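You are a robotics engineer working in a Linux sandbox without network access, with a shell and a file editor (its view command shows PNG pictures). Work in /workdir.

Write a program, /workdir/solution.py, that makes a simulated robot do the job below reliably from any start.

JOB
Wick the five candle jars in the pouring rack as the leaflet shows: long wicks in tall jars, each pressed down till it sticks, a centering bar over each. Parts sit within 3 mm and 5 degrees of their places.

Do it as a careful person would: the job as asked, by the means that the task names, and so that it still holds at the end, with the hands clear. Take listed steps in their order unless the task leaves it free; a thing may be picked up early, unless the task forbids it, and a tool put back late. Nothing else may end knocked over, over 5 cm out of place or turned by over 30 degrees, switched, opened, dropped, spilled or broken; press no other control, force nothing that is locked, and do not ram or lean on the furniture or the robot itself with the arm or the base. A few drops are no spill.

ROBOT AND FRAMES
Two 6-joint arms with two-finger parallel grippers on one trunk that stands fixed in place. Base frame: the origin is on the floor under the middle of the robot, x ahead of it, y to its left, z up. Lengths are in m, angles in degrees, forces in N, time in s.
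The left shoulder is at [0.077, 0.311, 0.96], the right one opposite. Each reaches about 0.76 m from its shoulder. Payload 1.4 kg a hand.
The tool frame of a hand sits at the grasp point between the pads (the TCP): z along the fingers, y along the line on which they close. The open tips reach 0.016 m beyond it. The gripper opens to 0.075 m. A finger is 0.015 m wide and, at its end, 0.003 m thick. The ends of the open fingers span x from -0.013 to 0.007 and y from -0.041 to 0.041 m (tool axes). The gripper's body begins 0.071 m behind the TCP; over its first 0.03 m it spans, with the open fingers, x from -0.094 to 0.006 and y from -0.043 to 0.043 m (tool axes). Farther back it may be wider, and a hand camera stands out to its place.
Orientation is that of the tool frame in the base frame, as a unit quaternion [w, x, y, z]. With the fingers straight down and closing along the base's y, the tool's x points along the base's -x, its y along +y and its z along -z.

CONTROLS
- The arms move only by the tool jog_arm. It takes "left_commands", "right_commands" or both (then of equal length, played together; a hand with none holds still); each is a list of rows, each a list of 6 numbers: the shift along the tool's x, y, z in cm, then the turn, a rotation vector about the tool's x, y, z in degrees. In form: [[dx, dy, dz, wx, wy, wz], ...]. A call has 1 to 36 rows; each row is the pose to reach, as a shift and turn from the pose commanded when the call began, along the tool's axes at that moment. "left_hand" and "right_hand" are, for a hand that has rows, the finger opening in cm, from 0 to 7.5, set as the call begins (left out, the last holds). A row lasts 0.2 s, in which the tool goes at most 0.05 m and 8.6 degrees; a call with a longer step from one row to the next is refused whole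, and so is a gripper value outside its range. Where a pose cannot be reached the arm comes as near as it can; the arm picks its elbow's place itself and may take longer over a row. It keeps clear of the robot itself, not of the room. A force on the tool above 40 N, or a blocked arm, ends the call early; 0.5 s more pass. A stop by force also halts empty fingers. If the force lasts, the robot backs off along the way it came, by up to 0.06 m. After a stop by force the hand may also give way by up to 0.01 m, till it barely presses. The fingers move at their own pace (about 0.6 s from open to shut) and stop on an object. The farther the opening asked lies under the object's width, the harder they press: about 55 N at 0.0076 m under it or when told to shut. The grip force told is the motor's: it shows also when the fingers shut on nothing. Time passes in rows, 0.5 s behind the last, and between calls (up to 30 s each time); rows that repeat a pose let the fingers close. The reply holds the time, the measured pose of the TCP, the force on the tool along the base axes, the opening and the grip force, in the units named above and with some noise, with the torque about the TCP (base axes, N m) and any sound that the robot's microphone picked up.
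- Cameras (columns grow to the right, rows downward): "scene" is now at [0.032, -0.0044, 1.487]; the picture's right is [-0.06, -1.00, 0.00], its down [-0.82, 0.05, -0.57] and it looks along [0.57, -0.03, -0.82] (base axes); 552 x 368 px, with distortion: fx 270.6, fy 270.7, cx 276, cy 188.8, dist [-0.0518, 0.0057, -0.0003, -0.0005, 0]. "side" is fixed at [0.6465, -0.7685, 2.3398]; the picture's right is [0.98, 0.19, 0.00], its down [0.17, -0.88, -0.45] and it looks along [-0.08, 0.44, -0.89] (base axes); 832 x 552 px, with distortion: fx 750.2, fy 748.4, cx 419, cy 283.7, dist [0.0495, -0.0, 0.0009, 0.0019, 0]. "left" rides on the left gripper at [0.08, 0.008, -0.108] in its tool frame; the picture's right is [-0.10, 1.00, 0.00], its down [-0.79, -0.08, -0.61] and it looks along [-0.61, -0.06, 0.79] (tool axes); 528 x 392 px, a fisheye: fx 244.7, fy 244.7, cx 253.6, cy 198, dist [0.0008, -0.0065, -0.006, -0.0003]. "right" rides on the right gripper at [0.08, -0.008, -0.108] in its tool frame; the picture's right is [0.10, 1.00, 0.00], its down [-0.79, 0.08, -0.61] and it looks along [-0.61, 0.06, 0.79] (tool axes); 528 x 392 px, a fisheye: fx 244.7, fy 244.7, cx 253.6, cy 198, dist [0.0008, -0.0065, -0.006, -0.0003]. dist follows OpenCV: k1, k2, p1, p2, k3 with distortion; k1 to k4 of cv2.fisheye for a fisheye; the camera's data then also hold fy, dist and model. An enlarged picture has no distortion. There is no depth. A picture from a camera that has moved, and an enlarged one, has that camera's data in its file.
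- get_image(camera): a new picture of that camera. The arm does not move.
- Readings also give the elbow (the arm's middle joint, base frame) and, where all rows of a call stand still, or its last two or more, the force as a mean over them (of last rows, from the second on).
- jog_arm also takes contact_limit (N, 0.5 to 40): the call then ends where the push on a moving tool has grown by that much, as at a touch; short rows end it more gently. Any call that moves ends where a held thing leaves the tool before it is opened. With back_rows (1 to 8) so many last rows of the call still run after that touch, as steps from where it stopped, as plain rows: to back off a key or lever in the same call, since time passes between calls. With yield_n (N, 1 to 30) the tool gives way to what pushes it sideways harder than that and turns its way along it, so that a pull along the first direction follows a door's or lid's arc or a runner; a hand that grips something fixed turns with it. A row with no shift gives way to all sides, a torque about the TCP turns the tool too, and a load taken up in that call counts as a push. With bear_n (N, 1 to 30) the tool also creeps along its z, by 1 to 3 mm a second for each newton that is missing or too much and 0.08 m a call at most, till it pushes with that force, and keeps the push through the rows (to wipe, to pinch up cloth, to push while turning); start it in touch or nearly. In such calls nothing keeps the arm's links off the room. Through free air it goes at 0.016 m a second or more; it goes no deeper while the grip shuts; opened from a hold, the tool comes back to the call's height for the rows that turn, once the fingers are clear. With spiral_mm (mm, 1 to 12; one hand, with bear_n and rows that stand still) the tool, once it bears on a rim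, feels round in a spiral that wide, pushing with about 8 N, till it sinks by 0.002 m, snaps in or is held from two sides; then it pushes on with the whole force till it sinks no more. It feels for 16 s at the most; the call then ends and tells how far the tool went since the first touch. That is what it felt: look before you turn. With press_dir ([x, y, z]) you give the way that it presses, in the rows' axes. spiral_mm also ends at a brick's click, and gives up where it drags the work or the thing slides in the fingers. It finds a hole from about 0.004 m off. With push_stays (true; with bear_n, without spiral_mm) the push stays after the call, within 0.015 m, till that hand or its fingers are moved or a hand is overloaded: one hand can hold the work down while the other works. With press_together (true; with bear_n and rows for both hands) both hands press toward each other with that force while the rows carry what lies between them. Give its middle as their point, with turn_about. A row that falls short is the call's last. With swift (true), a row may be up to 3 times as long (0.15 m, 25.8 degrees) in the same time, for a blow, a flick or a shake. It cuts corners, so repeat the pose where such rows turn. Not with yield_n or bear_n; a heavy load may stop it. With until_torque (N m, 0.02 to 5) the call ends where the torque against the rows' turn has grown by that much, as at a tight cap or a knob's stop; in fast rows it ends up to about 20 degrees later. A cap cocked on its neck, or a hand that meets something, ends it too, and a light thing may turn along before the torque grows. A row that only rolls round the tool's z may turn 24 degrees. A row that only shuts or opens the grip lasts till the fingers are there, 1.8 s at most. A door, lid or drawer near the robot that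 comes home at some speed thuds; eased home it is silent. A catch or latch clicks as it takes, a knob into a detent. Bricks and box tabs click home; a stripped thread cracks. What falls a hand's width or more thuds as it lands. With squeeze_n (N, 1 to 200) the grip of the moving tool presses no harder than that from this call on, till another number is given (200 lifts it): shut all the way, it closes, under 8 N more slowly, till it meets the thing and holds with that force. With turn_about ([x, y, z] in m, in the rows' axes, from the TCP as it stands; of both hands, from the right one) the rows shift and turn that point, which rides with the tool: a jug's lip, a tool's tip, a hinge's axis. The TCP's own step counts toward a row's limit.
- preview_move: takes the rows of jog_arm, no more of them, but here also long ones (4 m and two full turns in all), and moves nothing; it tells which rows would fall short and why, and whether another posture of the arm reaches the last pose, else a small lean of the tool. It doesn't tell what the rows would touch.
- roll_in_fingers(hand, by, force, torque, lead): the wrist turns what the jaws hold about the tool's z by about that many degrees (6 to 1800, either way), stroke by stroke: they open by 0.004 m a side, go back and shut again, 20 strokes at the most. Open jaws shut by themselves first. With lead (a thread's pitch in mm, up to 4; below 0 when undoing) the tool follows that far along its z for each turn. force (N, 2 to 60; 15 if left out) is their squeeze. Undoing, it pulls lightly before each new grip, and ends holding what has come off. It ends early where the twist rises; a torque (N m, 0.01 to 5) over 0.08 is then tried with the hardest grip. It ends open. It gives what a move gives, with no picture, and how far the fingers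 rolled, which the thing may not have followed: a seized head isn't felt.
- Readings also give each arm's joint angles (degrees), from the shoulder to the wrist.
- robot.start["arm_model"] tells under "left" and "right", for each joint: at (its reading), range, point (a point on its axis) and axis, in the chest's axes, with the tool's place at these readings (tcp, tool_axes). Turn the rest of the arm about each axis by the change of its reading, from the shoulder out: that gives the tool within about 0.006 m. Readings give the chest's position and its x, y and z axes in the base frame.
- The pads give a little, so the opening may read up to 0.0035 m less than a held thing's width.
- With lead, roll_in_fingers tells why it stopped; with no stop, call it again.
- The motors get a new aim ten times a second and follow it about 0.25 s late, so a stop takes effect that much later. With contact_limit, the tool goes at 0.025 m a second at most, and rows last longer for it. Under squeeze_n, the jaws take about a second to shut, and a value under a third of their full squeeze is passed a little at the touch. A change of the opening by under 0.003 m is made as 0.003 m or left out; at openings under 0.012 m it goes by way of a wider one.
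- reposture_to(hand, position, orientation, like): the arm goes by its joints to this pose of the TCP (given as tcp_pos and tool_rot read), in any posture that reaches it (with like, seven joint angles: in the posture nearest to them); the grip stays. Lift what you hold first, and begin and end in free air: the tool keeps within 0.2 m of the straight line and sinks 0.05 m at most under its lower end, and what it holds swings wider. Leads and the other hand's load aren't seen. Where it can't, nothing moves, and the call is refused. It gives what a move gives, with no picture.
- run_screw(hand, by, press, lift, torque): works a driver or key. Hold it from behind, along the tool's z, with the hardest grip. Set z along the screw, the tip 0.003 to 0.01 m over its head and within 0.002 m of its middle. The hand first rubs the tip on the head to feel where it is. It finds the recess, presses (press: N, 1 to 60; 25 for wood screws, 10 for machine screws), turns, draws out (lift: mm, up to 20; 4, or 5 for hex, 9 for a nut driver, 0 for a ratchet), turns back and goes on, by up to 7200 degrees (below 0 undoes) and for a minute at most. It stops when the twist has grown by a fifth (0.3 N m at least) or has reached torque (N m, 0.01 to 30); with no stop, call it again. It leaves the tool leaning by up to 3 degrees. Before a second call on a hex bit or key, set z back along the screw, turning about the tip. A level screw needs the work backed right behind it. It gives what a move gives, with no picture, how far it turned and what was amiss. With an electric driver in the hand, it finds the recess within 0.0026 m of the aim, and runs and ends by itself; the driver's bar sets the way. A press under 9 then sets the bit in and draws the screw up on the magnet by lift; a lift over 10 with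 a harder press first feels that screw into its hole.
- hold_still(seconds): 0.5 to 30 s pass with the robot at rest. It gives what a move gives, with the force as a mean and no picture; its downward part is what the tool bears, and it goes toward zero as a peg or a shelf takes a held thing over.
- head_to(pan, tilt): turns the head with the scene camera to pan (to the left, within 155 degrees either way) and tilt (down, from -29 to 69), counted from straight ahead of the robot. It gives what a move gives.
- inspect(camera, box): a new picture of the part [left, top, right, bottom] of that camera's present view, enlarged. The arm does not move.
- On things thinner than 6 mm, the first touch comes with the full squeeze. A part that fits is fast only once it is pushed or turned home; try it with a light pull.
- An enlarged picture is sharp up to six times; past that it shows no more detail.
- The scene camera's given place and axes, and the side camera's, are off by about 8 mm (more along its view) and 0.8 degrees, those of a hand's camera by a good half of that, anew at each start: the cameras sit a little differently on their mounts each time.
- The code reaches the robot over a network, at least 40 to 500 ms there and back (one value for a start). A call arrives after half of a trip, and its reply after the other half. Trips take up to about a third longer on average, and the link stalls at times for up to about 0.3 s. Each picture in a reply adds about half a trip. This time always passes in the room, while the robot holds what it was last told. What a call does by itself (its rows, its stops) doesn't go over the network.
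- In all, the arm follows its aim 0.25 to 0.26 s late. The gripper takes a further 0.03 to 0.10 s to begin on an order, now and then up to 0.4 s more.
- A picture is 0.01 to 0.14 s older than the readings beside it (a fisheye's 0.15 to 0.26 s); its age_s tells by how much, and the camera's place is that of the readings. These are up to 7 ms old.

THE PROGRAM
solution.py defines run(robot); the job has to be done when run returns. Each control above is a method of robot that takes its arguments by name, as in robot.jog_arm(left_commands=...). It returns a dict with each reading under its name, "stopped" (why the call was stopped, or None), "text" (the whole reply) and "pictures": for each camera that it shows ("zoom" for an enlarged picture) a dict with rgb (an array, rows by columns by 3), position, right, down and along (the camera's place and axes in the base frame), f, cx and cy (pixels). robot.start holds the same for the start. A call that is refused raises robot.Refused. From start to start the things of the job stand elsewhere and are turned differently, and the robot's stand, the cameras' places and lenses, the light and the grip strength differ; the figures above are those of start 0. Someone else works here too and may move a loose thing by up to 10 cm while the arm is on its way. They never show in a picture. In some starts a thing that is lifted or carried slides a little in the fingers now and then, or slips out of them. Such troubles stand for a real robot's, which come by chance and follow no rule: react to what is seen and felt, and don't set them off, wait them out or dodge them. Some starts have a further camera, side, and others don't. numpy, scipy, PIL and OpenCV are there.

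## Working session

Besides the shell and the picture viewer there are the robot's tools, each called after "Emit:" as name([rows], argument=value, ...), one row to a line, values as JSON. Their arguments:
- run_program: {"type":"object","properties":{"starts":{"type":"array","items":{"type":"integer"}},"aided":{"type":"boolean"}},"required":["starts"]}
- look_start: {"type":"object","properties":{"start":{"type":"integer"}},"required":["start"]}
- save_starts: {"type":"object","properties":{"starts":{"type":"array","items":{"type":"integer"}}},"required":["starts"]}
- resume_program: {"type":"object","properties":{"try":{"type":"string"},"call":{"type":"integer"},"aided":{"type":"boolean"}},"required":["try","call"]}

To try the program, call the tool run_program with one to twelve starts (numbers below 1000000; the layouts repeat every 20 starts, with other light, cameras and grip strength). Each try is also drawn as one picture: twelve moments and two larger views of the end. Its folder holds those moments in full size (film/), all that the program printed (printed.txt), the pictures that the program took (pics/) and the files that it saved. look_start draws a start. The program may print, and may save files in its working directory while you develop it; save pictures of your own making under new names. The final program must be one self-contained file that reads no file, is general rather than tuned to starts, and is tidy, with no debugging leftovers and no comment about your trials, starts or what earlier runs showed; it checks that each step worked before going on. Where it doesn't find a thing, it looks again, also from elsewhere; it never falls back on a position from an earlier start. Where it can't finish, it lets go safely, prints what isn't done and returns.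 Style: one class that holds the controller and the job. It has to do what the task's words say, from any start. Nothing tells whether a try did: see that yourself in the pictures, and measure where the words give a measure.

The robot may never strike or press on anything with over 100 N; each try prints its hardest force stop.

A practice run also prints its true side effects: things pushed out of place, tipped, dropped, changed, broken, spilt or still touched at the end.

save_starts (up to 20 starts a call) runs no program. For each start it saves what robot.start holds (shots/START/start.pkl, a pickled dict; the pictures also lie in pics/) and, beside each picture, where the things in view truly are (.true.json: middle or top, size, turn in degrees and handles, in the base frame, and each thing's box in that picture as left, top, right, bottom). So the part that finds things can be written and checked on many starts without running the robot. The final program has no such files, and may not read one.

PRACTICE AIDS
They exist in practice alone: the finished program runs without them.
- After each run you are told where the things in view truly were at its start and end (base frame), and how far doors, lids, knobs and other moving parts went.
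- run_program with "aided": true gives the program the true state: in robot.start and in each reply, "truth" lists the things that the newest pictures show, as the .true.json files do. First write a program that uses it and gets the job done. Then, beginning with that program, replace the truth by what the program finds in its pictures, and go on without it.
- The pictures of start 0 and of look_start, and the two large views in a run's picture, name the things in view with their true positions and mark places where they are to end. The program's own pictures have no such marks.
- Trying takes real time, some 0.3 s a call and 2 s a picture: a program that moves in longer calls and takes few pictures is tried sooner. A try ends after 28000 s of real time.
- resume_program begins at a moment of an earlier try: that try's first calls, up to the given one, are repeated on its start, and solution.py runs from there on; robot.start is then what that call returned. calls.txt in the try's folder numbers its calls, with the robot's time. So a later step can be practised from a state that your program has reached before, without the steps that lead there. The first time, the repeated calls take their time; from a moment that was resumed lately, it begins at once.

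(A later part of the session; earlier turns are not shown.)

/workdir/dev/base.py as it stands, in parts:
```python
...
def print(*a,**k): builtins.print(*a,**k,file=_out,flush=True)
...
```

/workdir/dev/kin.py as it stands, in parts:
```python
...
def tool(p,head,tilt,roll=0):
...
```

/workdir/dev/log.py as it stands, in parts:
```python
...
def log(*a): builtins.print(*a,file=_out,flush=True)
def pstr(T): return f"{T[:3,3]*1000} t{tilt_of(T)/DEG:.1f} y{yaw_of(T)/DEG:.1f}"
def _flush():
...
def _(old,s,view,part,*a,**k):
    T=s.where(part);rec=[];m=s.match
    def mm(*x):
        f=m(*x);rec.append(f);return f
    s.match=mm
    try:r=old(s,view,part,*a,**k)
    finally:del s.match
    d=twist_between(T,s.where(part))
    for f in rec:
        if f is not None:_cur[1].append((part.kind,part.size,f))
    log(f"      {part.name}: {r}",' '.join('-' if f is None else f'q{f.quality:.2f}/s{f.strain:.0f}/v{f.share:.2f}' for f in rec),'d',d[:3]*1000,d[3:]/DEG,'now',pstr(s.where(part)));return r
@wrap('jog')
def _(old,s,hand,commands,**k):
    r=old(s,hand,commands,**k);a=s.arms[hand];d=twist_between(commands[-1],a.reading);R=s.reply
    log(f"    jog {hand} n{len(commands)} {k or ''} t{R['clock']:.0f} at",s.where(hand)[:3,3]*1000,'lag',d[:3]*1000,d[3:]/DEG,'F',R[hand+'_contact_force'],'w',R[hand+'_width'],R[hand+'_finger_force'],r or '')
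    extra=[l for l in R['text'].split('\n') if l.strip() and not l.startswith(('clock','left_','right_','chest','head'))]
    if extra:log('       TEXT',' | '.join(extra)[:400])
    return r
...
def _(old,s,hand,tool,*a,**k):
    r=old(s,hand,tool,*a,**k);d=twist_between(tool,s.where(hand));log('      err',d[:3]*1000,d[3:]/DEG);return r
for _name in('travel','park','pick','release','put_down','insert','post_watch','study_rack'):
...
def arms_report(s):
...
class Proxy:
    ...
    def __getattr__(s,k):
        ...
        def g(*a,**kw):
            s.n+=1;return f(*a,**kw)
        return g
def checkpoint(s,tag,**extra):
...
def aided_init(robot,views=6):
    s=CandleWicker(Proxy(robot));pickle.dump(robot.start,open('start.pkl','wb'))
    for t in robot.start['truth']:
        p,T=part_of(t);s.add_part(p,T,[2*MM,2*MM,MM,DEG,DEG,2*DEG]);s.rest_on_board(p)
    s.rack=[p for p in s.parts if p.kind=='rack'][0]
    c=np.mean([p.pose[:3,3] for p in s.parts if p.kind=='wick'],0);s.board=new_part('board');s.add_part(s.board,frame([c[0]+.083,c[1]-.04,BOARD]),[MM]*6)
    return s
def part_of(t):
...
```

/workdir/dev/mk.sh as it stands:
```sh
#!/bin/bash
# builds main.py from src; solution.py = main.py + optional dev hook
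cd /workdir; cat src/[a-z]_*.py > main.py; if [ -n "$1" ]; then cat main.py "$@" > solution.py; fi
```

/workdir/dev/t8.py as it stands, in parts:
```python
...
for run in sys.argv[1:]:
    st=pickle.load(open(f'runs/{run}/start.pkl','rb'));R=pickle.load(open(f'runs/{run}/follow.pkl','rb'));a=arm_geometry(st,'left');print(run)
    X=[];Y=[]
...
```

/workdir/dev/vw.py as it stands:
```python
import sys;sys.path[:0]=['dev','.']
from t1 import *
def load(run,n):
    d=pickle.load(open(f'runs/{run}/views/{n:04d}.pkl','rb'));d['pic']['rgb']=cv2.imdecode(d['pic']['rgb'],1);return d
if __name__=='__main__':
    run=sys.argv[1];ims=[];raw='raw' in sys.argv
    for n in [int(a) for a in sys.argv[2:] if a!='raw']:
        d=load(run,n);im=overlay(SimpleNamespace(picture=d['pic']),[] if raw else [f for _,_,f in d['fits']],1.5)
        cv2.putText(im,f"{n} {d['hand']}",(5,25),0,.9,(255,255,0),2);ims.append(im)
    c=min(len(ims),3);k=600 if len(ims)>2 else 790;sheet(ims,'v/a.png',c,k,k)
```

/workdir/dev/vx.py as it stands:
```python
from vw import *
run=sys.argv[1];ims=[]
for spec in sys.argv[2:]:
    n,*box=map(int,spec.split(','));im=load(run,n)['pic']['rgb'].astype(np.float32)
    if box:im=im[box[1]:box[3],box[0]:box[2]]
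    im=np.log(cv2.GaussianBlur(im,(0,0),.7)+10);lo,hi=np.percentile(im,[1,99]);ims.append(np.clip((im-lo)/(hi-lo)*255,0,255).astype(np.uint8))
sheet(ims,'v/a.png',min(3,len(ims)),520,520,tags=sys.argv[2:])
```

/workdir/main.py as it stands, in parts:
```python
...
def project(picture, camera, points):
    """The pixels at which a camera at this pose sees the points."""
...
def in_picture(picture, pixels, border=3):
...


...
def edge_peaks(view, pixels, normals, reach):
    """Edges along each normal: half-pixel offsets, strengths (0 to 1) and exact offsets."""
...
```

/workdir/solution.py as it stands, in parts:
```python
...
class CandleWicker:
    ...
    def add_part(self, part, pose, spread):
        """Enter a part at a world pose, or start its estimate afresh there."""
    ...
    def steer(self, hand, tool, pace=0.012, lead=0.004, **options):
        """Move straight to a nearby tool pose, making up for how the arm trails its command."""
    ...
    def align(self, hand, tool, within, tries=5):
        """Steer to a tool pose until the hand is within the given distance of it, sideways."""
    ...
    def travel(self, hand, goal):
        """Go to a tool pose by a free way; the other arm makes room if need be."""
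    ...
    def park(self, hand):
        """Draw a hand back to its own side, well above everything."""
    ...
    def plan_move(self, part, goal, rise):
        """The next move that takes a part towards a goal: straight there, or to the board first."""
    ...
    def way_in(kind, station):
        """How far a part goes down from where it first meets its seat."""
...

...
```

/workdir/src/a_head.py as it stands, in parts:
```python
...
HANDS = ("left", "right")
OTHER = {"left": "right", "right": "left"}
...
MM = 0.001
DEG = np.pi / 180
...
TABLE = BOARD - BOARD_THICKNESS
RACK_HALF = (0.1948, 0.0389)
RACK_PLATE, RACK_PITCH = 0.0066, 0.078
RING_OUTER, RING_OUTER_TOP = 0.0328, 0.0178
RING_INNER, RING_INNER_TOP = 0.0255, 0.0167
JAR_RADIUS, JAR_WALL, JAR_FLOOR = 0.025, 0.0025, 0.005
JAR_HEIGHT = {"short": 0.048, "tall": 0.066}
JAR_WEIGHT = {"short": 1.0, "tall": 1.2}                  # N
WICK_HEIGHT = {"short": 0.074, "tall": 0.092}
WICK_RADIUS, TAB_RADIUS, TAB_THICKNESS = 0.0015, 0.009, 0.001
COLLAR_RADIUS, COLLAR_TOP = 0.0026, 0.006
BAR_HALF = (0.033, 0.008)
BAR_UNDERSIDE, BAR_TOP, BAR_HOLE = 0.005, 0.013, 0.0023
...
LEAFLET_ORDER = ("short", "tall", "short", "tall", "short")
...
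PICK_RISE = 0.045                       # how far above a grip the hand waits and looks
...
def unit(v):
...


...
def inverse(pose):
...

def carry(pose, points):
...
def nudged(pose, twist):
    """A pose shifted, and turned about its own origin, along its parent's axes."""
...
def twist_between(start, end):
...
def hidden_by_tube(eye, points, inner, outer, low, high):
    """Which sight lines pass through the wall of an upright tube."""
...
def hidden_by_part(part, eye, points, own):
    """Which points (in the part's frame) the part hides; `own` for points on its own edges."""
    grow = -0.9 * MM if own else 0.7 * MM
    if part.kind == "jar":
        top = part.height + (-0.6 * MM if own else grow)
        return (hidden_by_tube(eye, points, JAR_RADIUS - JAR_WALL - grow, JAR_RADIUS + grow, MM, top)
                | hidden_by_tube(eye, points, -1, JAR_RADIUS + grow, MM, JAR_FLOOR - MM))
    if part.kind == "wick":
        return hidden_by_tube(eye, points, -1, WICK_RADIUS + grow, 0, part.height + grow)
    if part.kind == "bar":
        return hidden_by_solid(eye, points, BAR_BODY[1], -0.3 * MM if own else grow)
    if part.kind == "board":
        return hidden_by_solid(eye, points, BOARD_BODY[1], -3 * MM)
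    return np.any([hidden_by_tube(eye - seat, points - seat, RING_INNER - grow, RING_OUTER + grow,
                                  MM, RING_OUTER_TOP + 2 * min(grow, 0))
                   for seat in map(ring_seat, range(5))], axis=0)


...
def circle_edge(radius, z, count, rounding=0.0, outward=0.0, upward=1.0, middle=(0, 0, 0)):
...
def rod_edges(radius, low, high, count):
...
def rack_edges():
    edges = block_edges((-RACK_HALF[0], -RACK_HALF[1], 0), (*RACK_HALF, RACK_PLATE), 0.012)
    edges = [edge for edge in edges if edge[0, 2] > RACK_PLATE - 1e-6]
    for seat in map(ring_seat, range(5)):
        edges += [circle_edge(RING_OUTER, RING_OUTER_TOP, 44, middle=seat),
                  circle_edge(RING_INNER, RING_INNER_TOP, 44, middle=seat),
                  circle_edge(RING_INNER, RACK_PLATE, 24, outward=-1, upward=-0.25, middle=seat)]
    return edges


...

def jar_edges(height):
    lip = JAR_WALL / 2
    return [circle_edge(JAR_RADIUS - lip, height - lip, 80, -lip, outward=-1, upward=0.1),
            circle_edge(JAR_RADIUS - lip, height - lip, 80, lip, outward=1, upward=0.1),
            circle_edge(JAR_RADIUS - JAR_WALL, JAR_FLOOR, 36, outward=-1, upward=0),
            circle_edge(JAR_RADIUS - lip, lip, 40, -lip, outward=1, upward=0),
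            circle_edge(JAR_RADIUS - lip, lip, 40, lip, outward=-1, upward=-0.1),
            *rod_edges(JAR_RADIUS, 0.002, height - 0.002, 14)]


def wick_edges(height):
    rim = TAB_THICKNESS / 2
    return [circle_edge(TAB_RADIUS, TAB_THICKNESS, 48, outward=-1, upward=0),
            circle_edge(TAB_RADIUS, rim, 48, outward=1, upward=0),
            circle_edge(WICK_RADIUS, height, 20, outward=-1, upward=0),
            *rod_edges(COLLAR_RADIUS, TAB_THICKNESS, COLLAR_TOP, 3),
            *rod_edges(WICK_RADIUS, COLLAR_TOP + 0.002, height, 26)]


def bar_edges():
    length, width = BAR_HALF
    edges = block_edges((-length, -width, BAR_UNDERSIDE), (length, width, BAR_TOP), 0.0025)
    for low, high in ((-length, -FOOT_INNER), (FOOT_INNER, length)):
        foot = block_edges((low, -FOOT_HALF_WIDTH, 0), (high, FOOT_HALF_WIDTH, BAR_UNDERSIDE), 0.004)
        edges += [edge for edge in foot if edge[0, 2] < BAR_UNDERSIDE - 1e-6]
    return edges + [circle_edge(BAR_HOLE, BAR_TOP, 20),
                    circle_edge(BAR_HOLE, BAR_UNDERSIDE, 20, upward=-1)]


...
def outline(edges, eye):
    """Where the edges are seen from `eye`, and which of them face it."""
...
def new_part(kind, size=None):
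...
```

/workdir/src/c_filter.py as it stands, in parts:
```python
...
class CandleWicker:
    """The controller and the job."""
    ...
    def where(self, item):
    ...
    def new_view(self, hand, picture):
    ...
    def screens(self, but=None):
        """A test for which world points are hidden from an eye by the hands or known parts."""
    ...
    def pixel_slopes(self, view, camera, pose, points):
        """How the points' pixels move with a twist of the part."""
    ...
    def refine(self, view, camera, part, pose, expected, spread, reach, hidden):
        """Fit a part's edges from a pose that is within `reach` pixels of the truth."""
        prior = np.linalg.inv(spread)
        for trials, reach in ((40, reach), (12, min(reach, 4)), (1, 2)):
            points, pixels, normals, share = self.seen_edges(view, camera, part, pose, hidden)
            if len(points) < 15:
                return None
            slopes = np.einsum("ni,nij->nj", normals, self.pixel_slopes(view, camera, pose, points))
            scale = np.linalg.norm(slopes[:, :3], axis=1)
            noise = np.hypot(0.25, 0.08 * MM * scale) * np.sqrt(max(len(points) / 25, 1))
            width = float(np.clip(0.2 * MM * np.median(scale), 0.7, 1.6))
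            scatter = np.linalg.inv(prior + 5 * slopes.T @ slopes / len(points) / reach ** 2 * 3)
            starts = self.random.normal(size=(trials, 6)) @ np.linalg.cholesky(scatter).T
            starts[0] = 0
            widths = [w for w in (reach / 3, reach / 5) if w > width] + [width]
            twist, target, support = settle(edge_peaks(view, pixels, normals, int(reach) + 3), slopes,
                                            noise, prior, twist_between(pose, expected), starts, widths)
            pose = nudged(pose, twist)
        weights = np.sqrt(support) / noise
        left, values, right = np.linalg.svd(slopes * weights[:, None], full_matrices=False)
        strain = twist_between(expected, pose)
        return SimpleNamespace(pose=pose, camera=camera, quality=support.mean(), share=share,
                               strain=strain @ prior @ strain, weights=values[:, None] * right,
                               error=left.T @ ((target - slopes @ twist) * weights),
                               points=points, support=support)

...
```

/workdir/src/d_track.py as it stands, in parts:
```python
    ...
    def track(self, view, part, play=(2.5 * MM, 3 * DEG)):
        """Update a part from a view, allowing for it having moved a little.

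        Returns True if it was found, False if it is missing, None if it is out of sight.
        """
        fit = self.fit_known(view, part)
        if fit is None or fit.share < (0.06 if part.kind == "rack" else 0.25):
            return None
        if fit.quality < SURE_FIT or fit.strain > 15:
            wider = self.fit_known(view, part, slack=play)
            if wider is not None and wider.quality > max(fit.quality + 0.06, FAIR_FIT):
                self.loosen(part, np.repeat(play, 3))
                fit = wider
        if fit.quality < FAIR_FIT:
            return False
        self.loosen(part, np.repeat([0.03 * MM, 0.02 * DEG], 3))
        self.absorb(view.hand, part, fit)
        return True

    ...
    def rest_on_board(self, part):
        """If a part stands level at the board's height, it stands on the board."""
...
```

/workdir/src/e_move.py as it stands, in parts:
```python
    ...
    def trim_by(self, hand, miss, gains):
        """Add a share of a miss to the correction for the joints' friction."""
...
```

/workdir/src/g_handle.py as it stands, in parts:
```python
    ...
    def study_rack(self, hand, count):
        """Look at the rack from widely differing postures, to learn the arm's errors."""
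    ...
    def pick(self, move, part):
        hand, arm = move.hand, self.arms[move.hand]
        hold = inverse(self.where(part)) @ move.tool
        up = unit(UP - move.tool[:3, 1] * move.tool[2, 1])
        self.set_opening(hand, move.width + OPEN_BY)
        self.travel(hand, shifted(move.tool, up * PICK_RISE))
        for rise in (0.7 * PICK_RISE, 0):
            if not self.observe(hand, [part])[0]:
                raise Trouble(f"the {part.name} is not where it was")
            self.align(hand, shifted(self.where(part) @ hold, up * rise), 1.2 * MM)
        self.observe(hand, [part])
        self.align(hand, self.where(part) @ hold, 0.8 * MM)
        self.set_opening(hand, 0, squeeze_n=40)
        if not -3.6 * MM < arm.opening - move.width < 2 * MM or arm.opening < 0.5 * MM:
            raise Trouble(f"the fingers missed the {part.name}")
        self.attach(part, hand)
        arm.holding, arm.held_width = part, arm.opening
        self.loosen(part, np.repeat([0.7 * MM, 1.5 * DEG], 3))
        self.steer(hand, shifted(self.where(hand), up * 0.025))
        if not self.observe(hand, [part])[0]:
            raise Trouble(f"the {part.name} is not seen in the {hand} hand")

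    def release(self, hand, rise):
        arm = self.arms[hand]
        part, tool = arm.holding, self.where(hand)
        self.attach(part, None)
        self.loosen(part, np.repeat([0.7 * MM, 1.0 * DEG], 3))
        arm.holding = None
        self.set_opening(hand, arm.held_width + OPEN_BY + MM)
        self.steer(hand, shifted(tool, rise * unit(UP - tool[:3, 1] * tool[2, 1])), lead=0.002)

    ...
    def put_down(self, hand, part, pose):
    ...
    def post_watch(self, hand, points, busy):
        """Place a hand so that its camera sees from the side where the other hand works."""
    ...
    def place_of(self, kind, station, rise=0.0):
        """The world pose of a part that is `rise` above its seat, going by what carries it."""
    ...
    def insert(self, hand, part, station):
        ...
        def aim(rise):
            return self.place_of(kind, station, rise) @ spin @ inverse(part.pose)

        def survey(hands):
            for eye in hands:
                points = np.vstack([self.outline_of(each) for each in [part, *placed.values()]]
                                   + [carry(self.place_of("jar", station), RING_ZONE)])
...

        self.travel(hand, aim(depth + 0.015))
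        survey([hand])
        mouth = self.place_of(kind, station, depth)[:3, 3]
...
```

View /workdir/v/a.png

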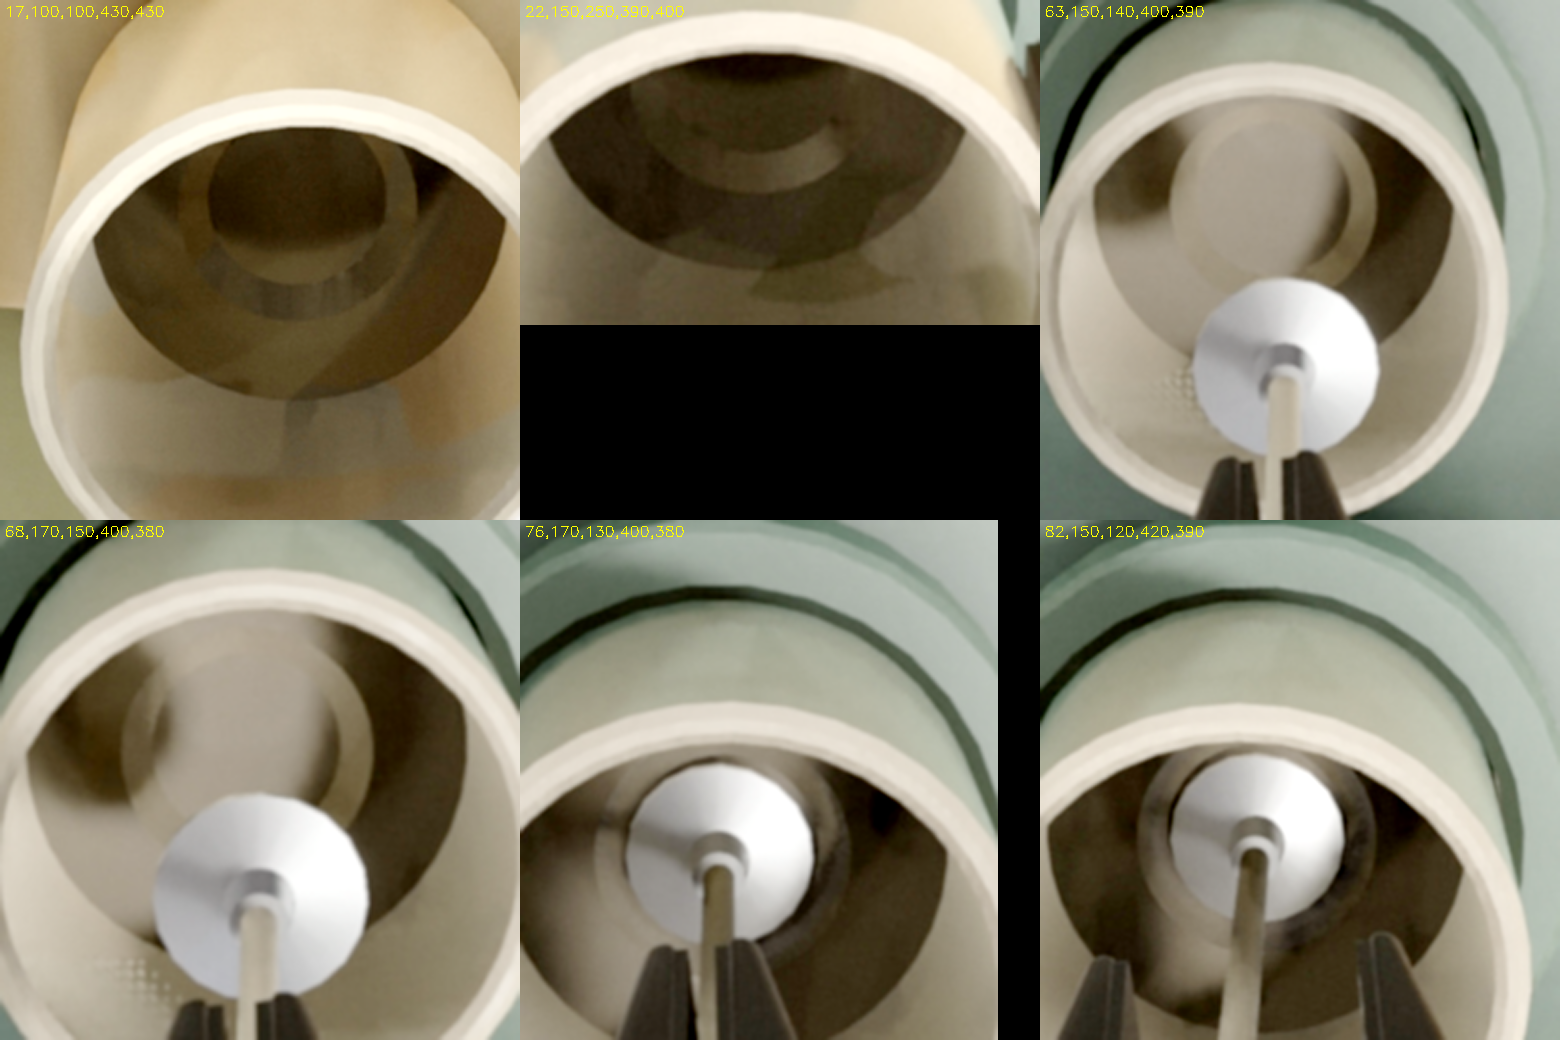

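```bash
cd /workdir && export OMP_NUM_THREADS=1 && python3 - <<'E'
s=open('src/a_head.py').read()
a=s.index("RACK_HALF = ");b=s.index("BAR_HALF =")
s=s[:a]+'''RACK_HALF = (0.1948, 0.0389)
RACK_PLATE, RACK_PITCH, RING_TOP = 0.008, 0.078, 0.02
RING_OUTER, RING_MOUTH, RING_INNER, RING_INNER_TOP = 0.0328, 0.0285, 0.0255, 0.0175
JAR_RADIUS, JAR_WALL, JAR_FLOOR = 0.025, 0.0025, 0.009
RECESS_MOUTH, RECESS_RADIUS, RECESS_FLOOR = 0.0125, 0.0095, 0.006       # takes the wick's tab
JAR_HEIGHT = {"short": 0.048, "tall": 0.066}
JAR_WEIGHT = {"short": 1.0, "tall": 1.2}                                # N
WICK_HEIGHT = {"short": 0.074, "tall": 0.092}
WICK_RADIUS, TAB_RADIUS, TAB_THICKNESS = 0.0015, 0.009, 0.001
COLLAR_RADIUS, COLLAR_FOOT, COLLAR_TOP = 0.0026, 0.003, 0.006
'''+s[b:]
s=s.replace("RING_OUTER_TOP","RING_TOP")
s=s.replace('''                  circle_edge(RING_INNER, RING_INNER_TOP, 44, middle=seat),
''','''                  circle_edge(RING_MOUTH, RING_TOP, 24, middle=seat),
                  circle_edge(RING_INNER, RING_INNER_TOP, 44, outward=-1, upward=1, middle=seat),
''')
s=s.replace('''            circle_edge(JAR_RADIUS - lip, lip, 40, -lip, outward=1, upward=0),''','''            circle_edge(RECESS_MOUTH, JAR_FLOOR, 24),
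            circle_edge(RECESS_RADIUS, RECESS_FLOOR, 16),
            circle_edge(JAR_RADIUS - lip, lip, 40, -lip, outward=1, upward=0),''')
s=s.replace("*rod_edges(COLLAR_RADIUS, TAB_THICKNESS, COLLAR_TOP, 3)","*rod_edges(COLLAR_RADIUS, COLLAR_FOOT, COLLAR_TOP, 3)")
s=s.replace("hidden_by_tube(eye, points, -1, JAR_RADIUS + grow, MM, JAR_FLOOR - MM))","hidden_by_tube(eye, points, -1, JAR_RADIUS + grow, MM, RECESS_FLOOR - MM))")
s=s.replace('''    return np.any([hidden_by_tube(eye - seat, points - seat, RING_INNER - grow, RING_OUTER + grow,
                                  MM, RING_TOP + 2 * min(grow, 0))
                   for seat in map(ring_seat, range(5))], axis=0)''','''    walls = ((RING_INNER, RING_INNER_TOP), (RING_MOUTH, RING_TOP))
    return np.any([hidden_by_tube(eye - seat, points - seat, inner - grow, RING_OUTER + grow, MM, top + grow / 2)
                   for seat in map(ring_seat, range(5)) for inner, top in walls], axis=0)''')
s=s.replace('"rack": RING_TOP + 0.002','"rack": RING_TOP')
open('src/a_head.py','w').write(s)
s=open('src/f_plan.py').read().replace("RING_OUTER_TOP","RING_TOP").replace("JAR_FLOOR","RECESS_FLOOR");open('src/f_plan.py','w').write(s)
E
dev/mk.sh; cat > dev/fitc.py <<'E'
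# refit model constants: fitc.py kind "A,B,C[0]" run...
from vw import *
import glob,copy
kind=sys.argv[1];names=sys.argv[2].split(',');runs=sys.argv[3:]
def get(n):return eval(n,m.__dict__)
def put(n,v):
    if '[' in n:b,i=n[:-1].split('[');t=list(getattr(m,b));t[int(i)]=v;setattr(m,b,tuple(t))
    else:setattr(m,n,v)
def edges(size):
    return {'rack':lambda:m.rack_edges(),'jar':lambda:m.jar_edges(m.JAR_HEIGHT[size]),'wick':lambda:m.wick_edges(m.WICK_HEIGHT[size]),'bar':lambda:m.bar_edges()}[kind]()
V=[];cache={}
for run in runs:
    st=pickle.load(open(f'runs/{run}/start.pkl','rb'));files=sorted(glob.glob(f'runs/{run}/views/*.pkl'));files=files[::1+len(files)*len(runs)//260]
    for fn in files:
        d=load(run,int(fn[-8:-4]));fits=[(sz,f) for k,sz,f in d['fits'] if k==kind and f.quality>.55 and len(f.points)>60]
        if not fits or d['pic'].get('model'):continue
        w=CandleWicker(SimpleNamespace(start=st));sn=d['snap'];w.state=sn['state'];w.covariance=sn['cov'].astype(float)
        for k,sz,pose,par,sts in sn['parts']:
            if (k,sz) not in cache:cache[k,sz]=new_part(k,sz)
            p=copy.copy(cache[k,sz]);p.pose,p.parent,p.states=pose,par,sts;w.parts.append(p)
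        for h in HANDS:w.arms[h].reading,w.arms[h].opening=sn['arms'][h]
        sz,f=max(fits,key=lambda x:x[1].quality);p=min([p for p in w.parts if p.kind==kind],key=lambda p:np.linalg.norm(w.where(p)[:3,3]-f.pose[:3,3]))
        v=w.new_view(d['hand'],d['pic']);V.append(SimpleNamespace(v=v,p=p,w=w,cam=f.camera,pose=f.pose,hid=w.screens(but=p),n=fn))
print(len(V),'views')
for it,(reach,width) in enumerate([(8,2.5),(6,2),(5,1.5),(4,1.2),(3,1),(3,1),(3,1)]):
    H=np.eye(len(names))/(.003)**2;g=np.zeros(len(names));stats={};Q=[];back=[]
    E={}
    for sz in{x.p.size for x in V}:
        e=edges(sz);ds=[]
        for n in names:v0=get(n);put(n,v0+1e-5);ds.append(np.vstack(edges(sz)));put(n,v0)
        E[sz]=(np.vstack(e),ds,np.concatenate([[i]*len(x) for i,x in enumerate(e)]))
    for x in V:
        e,ds,grp=E[x.p.size];x.p.edges=e
        if it<2:
            f=x.w.refine(x.v,x.cam,x.p,x.pose,x.pose,np.diag(np.repeat([.002,.02],3)**2),10 if it==0 else 4,x.hid)
            if f:x.pose=f.pose
        eye=carry(inverse(x.pose),x.cam[:3,3]);P,fa=outline(e,eye);fa&=~hidden_by_part(x.p,eye,P,True);W=carry(x.pose,P);px=project(x.v.picture,x.cam,W);fa&=in_picture(x.v.picture,px)&~x.hid(x.cam[:3,3],W)
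        if fa.sum()<30:continue
        W=W[fa];px=px[fa];al=project(x.v.picture,x.cam,W+1e-4*e[fa,3:6]@x.pose[:3,:3].T)-px;N=unit(al[:,::-1]*[1,-1])
        A=np.einsum('ni,nij->nj',N,x.w.pixel_slopes(x.v,x.cam,x.pose,W));B=np.array([((project(x.v.picture,x.cam,carry(x.pose,outline(d,eye)[0][fa]))-px)*N).sum(1)/1e-5 for d in ds]).T
        off,stg,ex=edge_peaks(x.v,px,N,reach);k=stg*np.exp(-.5*(ex/width)**2);wt=np.minimum(k.sum(1),1);r=(k*ex).sum(1)/np.maximum(k.sum(1),1e-9);Q.append(wt.mean())
        sc=np.linalg.norm(A[:,:3],axis=1);W2=wt/(.3**2+(1e-4*sc)**2)/max(len(r)/25,1)
        Haa=A.T@(A*W2[:,None])+np.diag(np.repeat([.003,.02],3)**-2.);Hab=A.T@(B*W2[:,None]);S=np.linalg.solve(Haa,np.c_[Hab,A.T@(W2*r)])
        H+=B.T@(B*W2[:,None])-Hab.T@S[:,:-1];g+=B.T@(W2*r)-Hab.T@S[:,-1];back.append((x,S))
        for i in set(grp[fa]):stats.setdefault(i if kind!='rack' or i<4 else 4+(i-4)%4,[]).append(wt[grp[fa]==i])
    dx=np.linalg.solve(H,g)
    for n,v in zip(names,dx):put(n,get(n)+v)
    for x,S in back:x.pose=nudged(x.pose,S[:,-1]-S[:,:-1]@dx)
    if it in(0,3,6):print(it,f'q{np.mean(Q):.3f}',' '.join(f'{n}={get(n)*1000:.2f}' for n in names))
print('sd',np.sqrt(np.diag(np.linalg.inv(H)))*1000);print('support',{int(i):(round(float(np.concatenate(v).mean()),2),len(np.concatenate(v))//len(V)) for i,v in sorted(stats.items())})
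E
python3 dev/fitc.py rack "RACK_HALF[0],RACK_HALF[1],RACK_PLATE,RING_OUTER,RING_MOUTH,RING_INNER,RING_INNER_TOP" 006_start11 009_start13 2>&1 | tail; python3 dev/fitc.py jar "JAR_WALL,JAR_FLOOR,RECESS_MOUTH,RECESS_RADIUS,RECESS_FLOOR,JAR_RADIUS" 006_start11 | tail;  python3 dev/fitc.py wick "WICK_RADIUS,TAB_RADIUS,TAB_THICKNESS,COLLAR_RADIUS" 006_start11 | tail
```

```text
68 views
0 q0.868 RACK_HALF[0]=194.98 RACK_HALF[1]=38.98 RACK_PLATE=8.02 RING_OUTER=32.78 RING_MOUTH=28.13 RING_INNER=25.43 RING_INNER_TOP=17.76
Traceback (most recent call last):
  File "/workdir/dev/fitc.py", line 40, in <module>
    A=np.einsum('ni,nij->nj',N,x.w.pixel_slopes(x.v,x.cam,x.pose,W));B=np.array([((project(x.v.picture,x.cam,carry(x.pose,outline(d,eye)[0][fa]))-px)*N).sum(1)/1e-5 for d in ds]).T
                                                                                                                          ~~~~~~~~~~~~~~~~~^^^^
IndexError: boolean index did not match indexed array along axis 0; size of axis is 760 but size of corresponding boolean axis is 758
63 views
0 q0.961 JAR_WALL=2.57 JAR_FLOOR=8.87 RECESS_MOUTH=12.56 RECESS_RADIUS=9.46 RECESS_FLOOR=6.20 JAR_RADIUS=25.07
3 q0.832 JAR_WALL=2.73 JAR_FLOOR=8.42 RECESS_MOUTH=12.57 RECESS_RADIUS=9.45 RECESS_FLOOR=5.91 JAR_RADIUS=25.09
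6 q0.792 JAR_WALL=2.91 JAR_FLOOR=8.35 RECESS_MOUTH=12.53 RECESS_RADIUS=9.48 RECESS_FLOOR=5.60 JAR_RADIUS=25.05
sd [0.02 0.06 0.02 0.03 0.11 0.02]
support {0: (0.83, 36), 1: (0.75, 34), 2: (0.53, 7), 3: (0.63, 7), 4: (0.61, 4), 5: (0.79, 6), 7: (0.87, 11), 8: (0.83, 10)}
10 views
0 q0.941 WICK_RADIUS=1.46 TAB_RADIUS=9.03 TAB_THICKNESS=1.25 COLLAR_RADIUS=2.54
3 q0.829 WICK_RADIUS=1.51 TAB_RADIUS=9.05 TAB_THICKNESS=0.84 COLLAR_RADIUS=2.57
6 q0.796 WICK_RADIUS=1.54 TAB_RADIUS=9.10 TAB_THICKNESS=0.36 COLLAR_RADIUS=2.58
sd [0.01 0.05 0.33 0.04]
support {0: (0.86, 24), 1: (0.87, 18), 2: (0.72, 6), 3: (0.64, 3), 4: (0.61, 3), 5: (0.73, 23), 6: (0.79, 22)}
```

```bash
cd /workdir && export OMP_NUM_THREADS=1 && sed -i 's/RACK_HALF = (0.1948, 0.0389)/RACK_HALF = (0.195, 0.039)/; s/^JAR_RADIUS, JAR_WALL, JAR_FLOOR = .*/JAR_RADIUS, JAR_WALL, JAR_FLOOR = 0.025, 0.0029, 0.0085/' src/a_head.py && dev/mk.sh && python3 dev/fitc.py rack "RACK_PLATE,RING_OUTER,RING_MOUTH,RING_INNER,RING_INNER_TOP" 006_start11 009_start13 2>&1 | tail -5;  python3 dev/fitc.py jar "JAR_WALL,JAR_FLOOR,RECESS_MOUTH,RECESS_RADIUS,RECESS_FLOOR,JAR_RADIUS" 006_start11 | tail -3; python3 dev/vx.py 006_start11 37,130,340,400,480 58 52
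```

```text
0 q0.868 RACK_PLATE=8.00 RING_OUTER=32.78 RING_MOUTH=28.12 RING_INNER=25.44 RING_INNER_TOP=17.75
3 q0.730 RACK_PLATE=8.08 RING_OUTER=32.72 RING_MOUTH=27.49 RING_INNER=25.42 RING_INNER_TOP=18.12
6 q0.695 RACK_PLATE=8.05 RING_OUTER=32.73 RING_MOUTH=27.34 RING_INNER=25.44 RING_INNER_TOP=18.11
sd [0.02 0.01 0.01 0.01 0.02]
support {0: (0.9, 13), 1: (0.84, 11), 2: (0.79, 1), 3: (0.85, 0), 4: (0.72, 92), 5: (0.57, 46), 6: (0.87, 62), 7: (0.76, 13)}
6 q0.876 JAR_WALL=3.20 JAR_FLOOR=8.58 RECESS_MOUTH=12.44 RECESS_RADIUS=9.42 RECESS_FLOOR=5.60 JAR_RADIUS=25.07
sd [0.01 0.06 0.02 0.03 0.11 0.02]
support {0: (0.88, 36), 1: (0.92, 34), 2: (0.84, 7), 3: (0.69, 7), 4: (0.67, 4), 5: (0.81, 6), 7: (0.92, 11), 8: (0.9, 10)}
```

View /workdir/v/a.png

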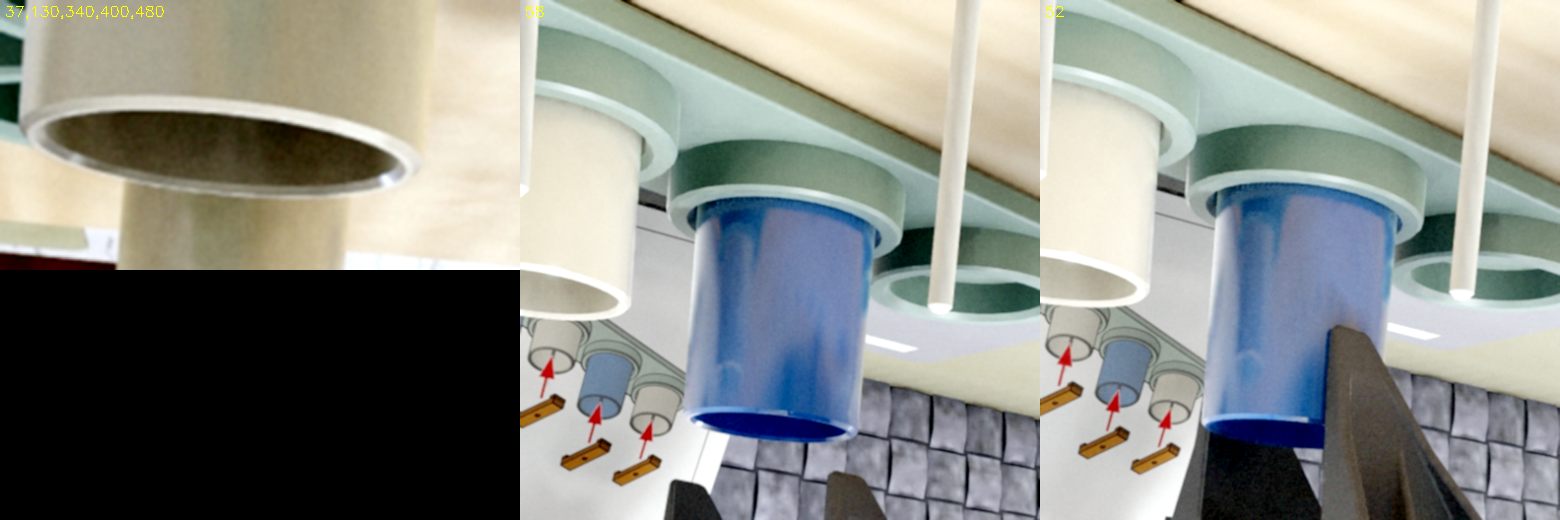

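```bash
cd /workdir && export OMP_NUM_THREADS=1 && python3 - <<'E'
s=open('src/a_head.py').read()
s=s.replace("= 0.0328, 0.0285, 0.0255, 0.0175","= 0.0329, 0.0275, 0.0255, 0.018").replace("0.025, 0.0029, 0.0085","0.025, 0.003, 0.0085\nRING_BEVEL, LIP_BEVEL, FOOT_BEVEL, TIP_BEVEL = 0.0008, 0.001, 0.001, 0.0008")
a=s.index("def jar_edges");b=s.index("def bar_edges")
s=s[:a]+'''def jar_edges(height):
    inner, lip, foot = JAR_RADIUS - JAR_WALL, LIP_BEVEL, FOOT_BEVEL
    return [circle_edge(inner + lip, height - lip, 40, -lip, outward=-1, upward=0.1),
            circle_edge(JAR_RADIUS - lip, height - lip, 80, -lip, outward=-1, upward=0.1),
            circle_edge(inner + lip, height - lip, 80, lip, outward=1, upward=0.1),
            circle_edge(inner, JAR_FLOOR, 36, outward=-1, upward=0),
            circle_edge(RECESS_MOUTH, JAR_FLOOR, 24),
            circle_edge(RECESS_RADIUS, RECESS_FLOOR, 16),
            circle_edge(JAR_RADIUS - foot, foot, 40, -foot, outward=1, upward=0),
            circle_edge(JAR_RADIUS - foot, foot, 40, foot, outward=-1, upward=-0.1),
            *rod_edges(JAR_RADIUS, 0.002, height - 0.002, 14)][1:]


def wick_edges(height):
    return [circle_edge(TAB_RADIUS, TAB_THICKNESS, 48, outward=-1, upward=0),
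            circle_edge(TAB_RADIUS, TAB_THICKNESS / 2, 48, outward=1, upward=0),
            circle_edge(WICK_RADIUS - TIP_BEVEL, height - TIP_BEVEL, 20, -TIP_BEVEL, outward=-1, upward=0),
            *rod_edges(COLLAR_RADIUS, COLLAR_FOOT, COLLAR_TOP, 3),
            *rod_edges(WICK_RADIUS, COLLAR_TOP + 0.002, height - 0.001, 26)]


'''+s[b:]
s=s.replace('''    return [circle_edge(inner + lip, height - lip, 40, -lip, outward=-1, upward=0.1),
            circle_edge(JAR''','''    return [circle_edge(JAR''').replace("height - 0.002, 14)][1:]","height - 0.002, 14)]")
s=s.replace('''        edges += [circle_edge(RING_OUTER, RING_TOP, 44, middle=seat),''','''        edges += [circle_edge(RING_OUTER - RING_BEVEL, RING_TOP - RING_BEVEL, 44, -RING_BEVEL, middle=seat),''')
open('src/a_head.py','w').write(s)
E
git diff 2>/dev/null; dev/mk.sh; python3 dev/fitc.py rack "RACK_PLATE,RING_OUTER,RING_MOUTH,RING_INNER,RING_INNER_TOP,RING_BEVEL" 006_start11 009_start13 2>&1 | tail -3;  python3 dev/fitc.py jar "JAR_WALL,JAR_FLOOR,RECESS_MOUTH,RECESS_RADIUS,RECESS_FLOOR,JAR_RADIUS,LIP_BEVEL,FOOT_BEVEL" 006_start11 | tail -3
```

```text
6 q0.837 RACK_PLATE=8.11 RING_OUTER=32.91 RING_MOUTH=27.32 RING_INNER=25.50 RING_INNER_TOP=18.04 RING_BEVEL=0.73
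sd [0.02 0.01 0.01 0.01 0.02 0.01]
support {0: (0.83, 13), 1: (0.85, 11), 2: (0.77, 1), 3: (0.89, 0), 4: (0.85, 92), 5: (0.71, 46), 6: (0.92, 62), 7: (0.81, 13)}
6 q0.880 JAR_WALL=3.16 JAR_FLOOR=9.04 RECESS_MOUTH=12.35 RECESS_RADIUS=9.35 RECESS_FLOOR=6.09 JAR_RADIUS=24.89 LIP_BEVEL=1.42 FOOT_BEVEL=2.75
sd [0.02 0.09 0.02 0.03 0.13 0.03 0.06 0.15]
support {0: (0.88, 37), 1: (0.92, 34), 2: (0.83, 7), 3: (0.69, 7), 4: (0.67, 4), 5: (0.89, 6), 7: (0.93, 11), 8: (0.9, 10)}
```

```bash
cd /workdir && export OMP_NUM_THREADS=1 && python3 - <<'E'
s=open('src/a_head.py').read()
s=s.replace("= 0.0329, 0.0275, 0.0255, 0.018","= 0.0329, 0.0274, 0.0255, 0.018").replace("0.025, 0.003, 0.0085","0.025, 0.0031, 0.009").replace("0.0008, 0.001, 0.001, 0.0008","0.0007, 0.0013, 0.002, 0.0008").replace("0.0125, 0.0095, 0.006 ","0.0124, 0.0094, 0.006 ")
open('src/a_head.py','w').write(s)
s=open('src/d_track.py').read().replace("fit.quality + 0.06","fit.quality + 0.1");open('src/d_track.py','w').write(s)
s=open('src/g_handle.py').read()
a=s.index("        self.travel(hand, aim(depth + 0.015))")
s=s[:a]+'''        def risen():
            return self.where(part)[2, 3] - self.place_of(kind, station)[2, 3]

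        def lower(rise, push=0.0):
            miss = self.steer(hand, aim(rise), push, pace=0.004, rest=1)
            self.trim_by(hand, miss, np.repeat([0.4, 0, 0.3], [2, 1, 3]) * (push == 0))

        self.travel(hand, aim(depth + 0.015))
        survey([hand])
        mouth = self.place_of(kind, station, depth)[:3, 3]
        points = np.vstack([circle_edge(JAR_RADIUS + 0.002 if kind == "jar" else 0.004, z, 8, middle=mouth)[:, :3]
                            for z in (0.002, 0.008, 0.014)])
        hands = [hand] + [OTHER[hand]] * self.post_watch(OTHER[hand], points, [aim(0), aim(depth)])
        self.align(hand, aim(depth + 0.007), 1.5 * MM, 2.5 * MM)
        survey(hands)
        self.align(hand, aim(depth + 0.003), 0.6 * MM)
        survey(hands)
        self.align(hand, aim(depth + 0.003), 0.5 * MM)
        for rise in [depth, depth - 0.003, depth - 0.006, depth / 2, 0.008, 0.004, 0]:
            if rise < risen() - 0.001:
                lower(rise)
                if risen() > rise + 0.003:
                    lower(risen(), part.weight + 2)
                survey(hands)
        lower(0, part.weight + 2)
        survey(hands)
        if kind == "wick":
            self.press_wick(hand, aim, lambda: survey(hands))
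        lower(risen(), part.weight + 0.2)
        self.release(hand, PICK_RISE)
        survey(hands)
        placed[kind] = part
'''
s=s.replace("up * rise), 1.2 * MM)","up * rise), 1.2 * MM, 2 * MM)").replace("self.where(part) @ hold, 0.8 * MM)","self.where(part) @ hold, 0.8 * MM, 1.2 * MM)").replace(", lead=0.002)",")")
open('src/g_handle.py','w').write(s)
s=open('dev/log.py').read()
s=s.replace("""    log(f"    jog {hand} n{len(commands)} {k or ''} t{R['clock']:.0f} at",s.where(hand)[:3,3]*1000,'lag',d[:3]*1000,d[3:]/DEG,'F',R[hand+'_contact_force'],'w',R[hand+'_width'],R[hand+'_finger_force'],r or '')""","""    log(f"    jog {hand} n{len(commands)} {k or ''} t{R['clock']:.0f} at",f1(s.where(hand)[:3,3]*1000),'lag',f1(d[:3]*1000),f1(d[3:]/DEG),'F',f1(R[hand+'_contact_force']),'w',R[hand+'_width'],r or '')""")
s=s.replace("('clock','left_','right_','chest','head')","('clock','left','right','chest','head')")
s=s.replace("""r=old(s,hand,tool,*a,**k);d=twist_between(tool,s.where(hand));log('      err',d[:3]*1000,d[3:]/DEG);return r""","""r=old(s,hand,tool,*a,**k);d=twist_between(tool,s.where(hand));log('      err',f1(d[:3]*1000),f1(d[3:]/DEG),'push',*a[:1],'trim',f1(s.arms[hand].trim[:3]*1000));return r""")
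s=s.replace("def pstr(T): return f\"{T[:3,3]*1000} t","def f1(v):return '('+' '.join(f'{x:.1f}' for x in v)+')'\ndef pstr(T): return f\"{f1(T[:3,3]*1000)} t")
s=s.replace("'d',d[:3]*1000,d[3:]/DEG,'now'","'d',f1(d[:3]*1000),f1(d[3:]/DEG),'now'")
s=s.replace("            s.n+=1;return f(*a,**kw)","            s.n+=1;r=f(*a,**kw)\n            if r.get('truth') and r.get('pictures'):s.truth=r['truth']\n            return r")
s=s.replace("p,T=part_of(t);s.add_part(p,T,[2*MM,2*MM,MM,DEG,DEG,2*DEG]);s.rest_on_board(p)","p,T=part_of(t);p.plain=t['tilt']==0 and t['foot_top_z'][0]>.748;s.add_part(p,T,[2*MM,2*MM,MM,DEG,DEG,2*DEG]);s.rest_on_board(p)")
open('dev/log.py','w').write(s)
E
cat > dev/h1.py <<'E'
def truths(s,T):
    for t in s.robot.truth:
        if np.linalg.norm(np.array(t['centre'][:2])-T[:2,3])<.03 and 'rack' not in t['name']:log('   TRUTH',{k:v for k,v in t.items() if k not in('size','box')})
def press_wick(s,hand,aim,survey):
    for F in LEVELS:
        log(' PRESS',F);s.steer(hand,aim(0),F,pace=.006,rest=7);survey();truths(s,aim(0));s.steer(hand,aim(0),.5,pace=.008)
        s.steer(hand,aim(.003),-1.5,pace=.004,rest=2);survey();truths(s,aim(0));s.steer(hand,aim(0),1,pace=.004,rest=1)
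CandleWicker.press_wick=press_wick
LEVELS=(3,6,10,15)
def run(robot):
    s=aided_init(robot);STATIONS=(2,1)
    try:
        for h in('right','left'):s.study_rack(h,6)
        arms_report(s);done=[]
        for kind in('jar','wick','bar'):
            checkpoint(s,kind,done=done)
            for k in STATIONS:
                log('=====',kind,k);goal=s.place_of(kind,k);rise=s.way_in(kind,k)+.015
                opts=[(s.plan_move(p,goal,rise),p) for p in s.parts if p.kind==kind and p.size in(None,LEAFLET_ORDER[k]) and not any(p is d for d in done) and p.plain][:2]
                m,p=min(opts,key=lambda o:o[0].cost)
                while True:
                    log('move',m.hand,m.cost,m.width,m.stop is not None,pstr(m.tool),'lean',-np.arcsin(m.tool[2,0])/DEG)
                    s.pick(m,p)
                    if m.stop is None:break
                    s.put_down(m.hand,p,m.stop);m=s.plan_move(p,goal,rise)
                s.insert(m.hand,p,k);done.append(p);truths(s,goal)
        for h in HANDS:s.park(h)
    except Exception: log(traceback.format_exc())
    _flush();arms_report(s)
    for p in s.parts:log(p.name,pstr(s.where(p)))
E
cat > dev/names.py <<'E'
# crude check for undefined names / attributes
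import ast,sys,builtins
src=open(sys.argv[1]).read();t=ast.parse(src);defs=set(dir(builtins));attrs=set()
for n in ast.walk(t):
    if isinstance(n,(ast.FunctionDef,ast.ClassDef)):defs.add(n.name);attrs.add(n.name)
    elif isinstance(n,ast.Name) and not isinstance(n.ctx,ast.Load):defs.add(n.id)
    elif isinstance(n,ast.arg):defs.add(n.arg)
    elif isinstance(n,ast.alias):defs.add((n.asname or n.name).split('.')[0])
    elif isinstance(n,ast.ExceptHandler) and n.name:defs.add(n.name)
    elif isinstance(n,ast.Attribute) and not isinstance(n.ctx,ast.Load):attrs.add(n.attr)
used=set()
for n in ast.walk(t):
    if isinstance(n,ast.Name) and isinstance(n.ctx,ast.Load):
        used.add(n.id)
        if n.id not in defs:print('undefined',n.id,n.lineno)
    if isinstance(n,ast.Attribute):
        used.add(n.attr)
        if isinstance(n.value,ast.Name) and n.value.id=='self' and n.attr not in attrs:print('no attr',n.attr,n.lineno)
if len(sys.argv)>2:print('unused',sorted(d for d in defs-used-set(dir(builtins))))
E
cat >> dev/mk.sh <<'E'
if [ -n "$1" ]; then python3 dev/names.py solution.py; fi
E
dev/mk.sh dev/log.py dev/h1.py
```

```text
(no output)
```

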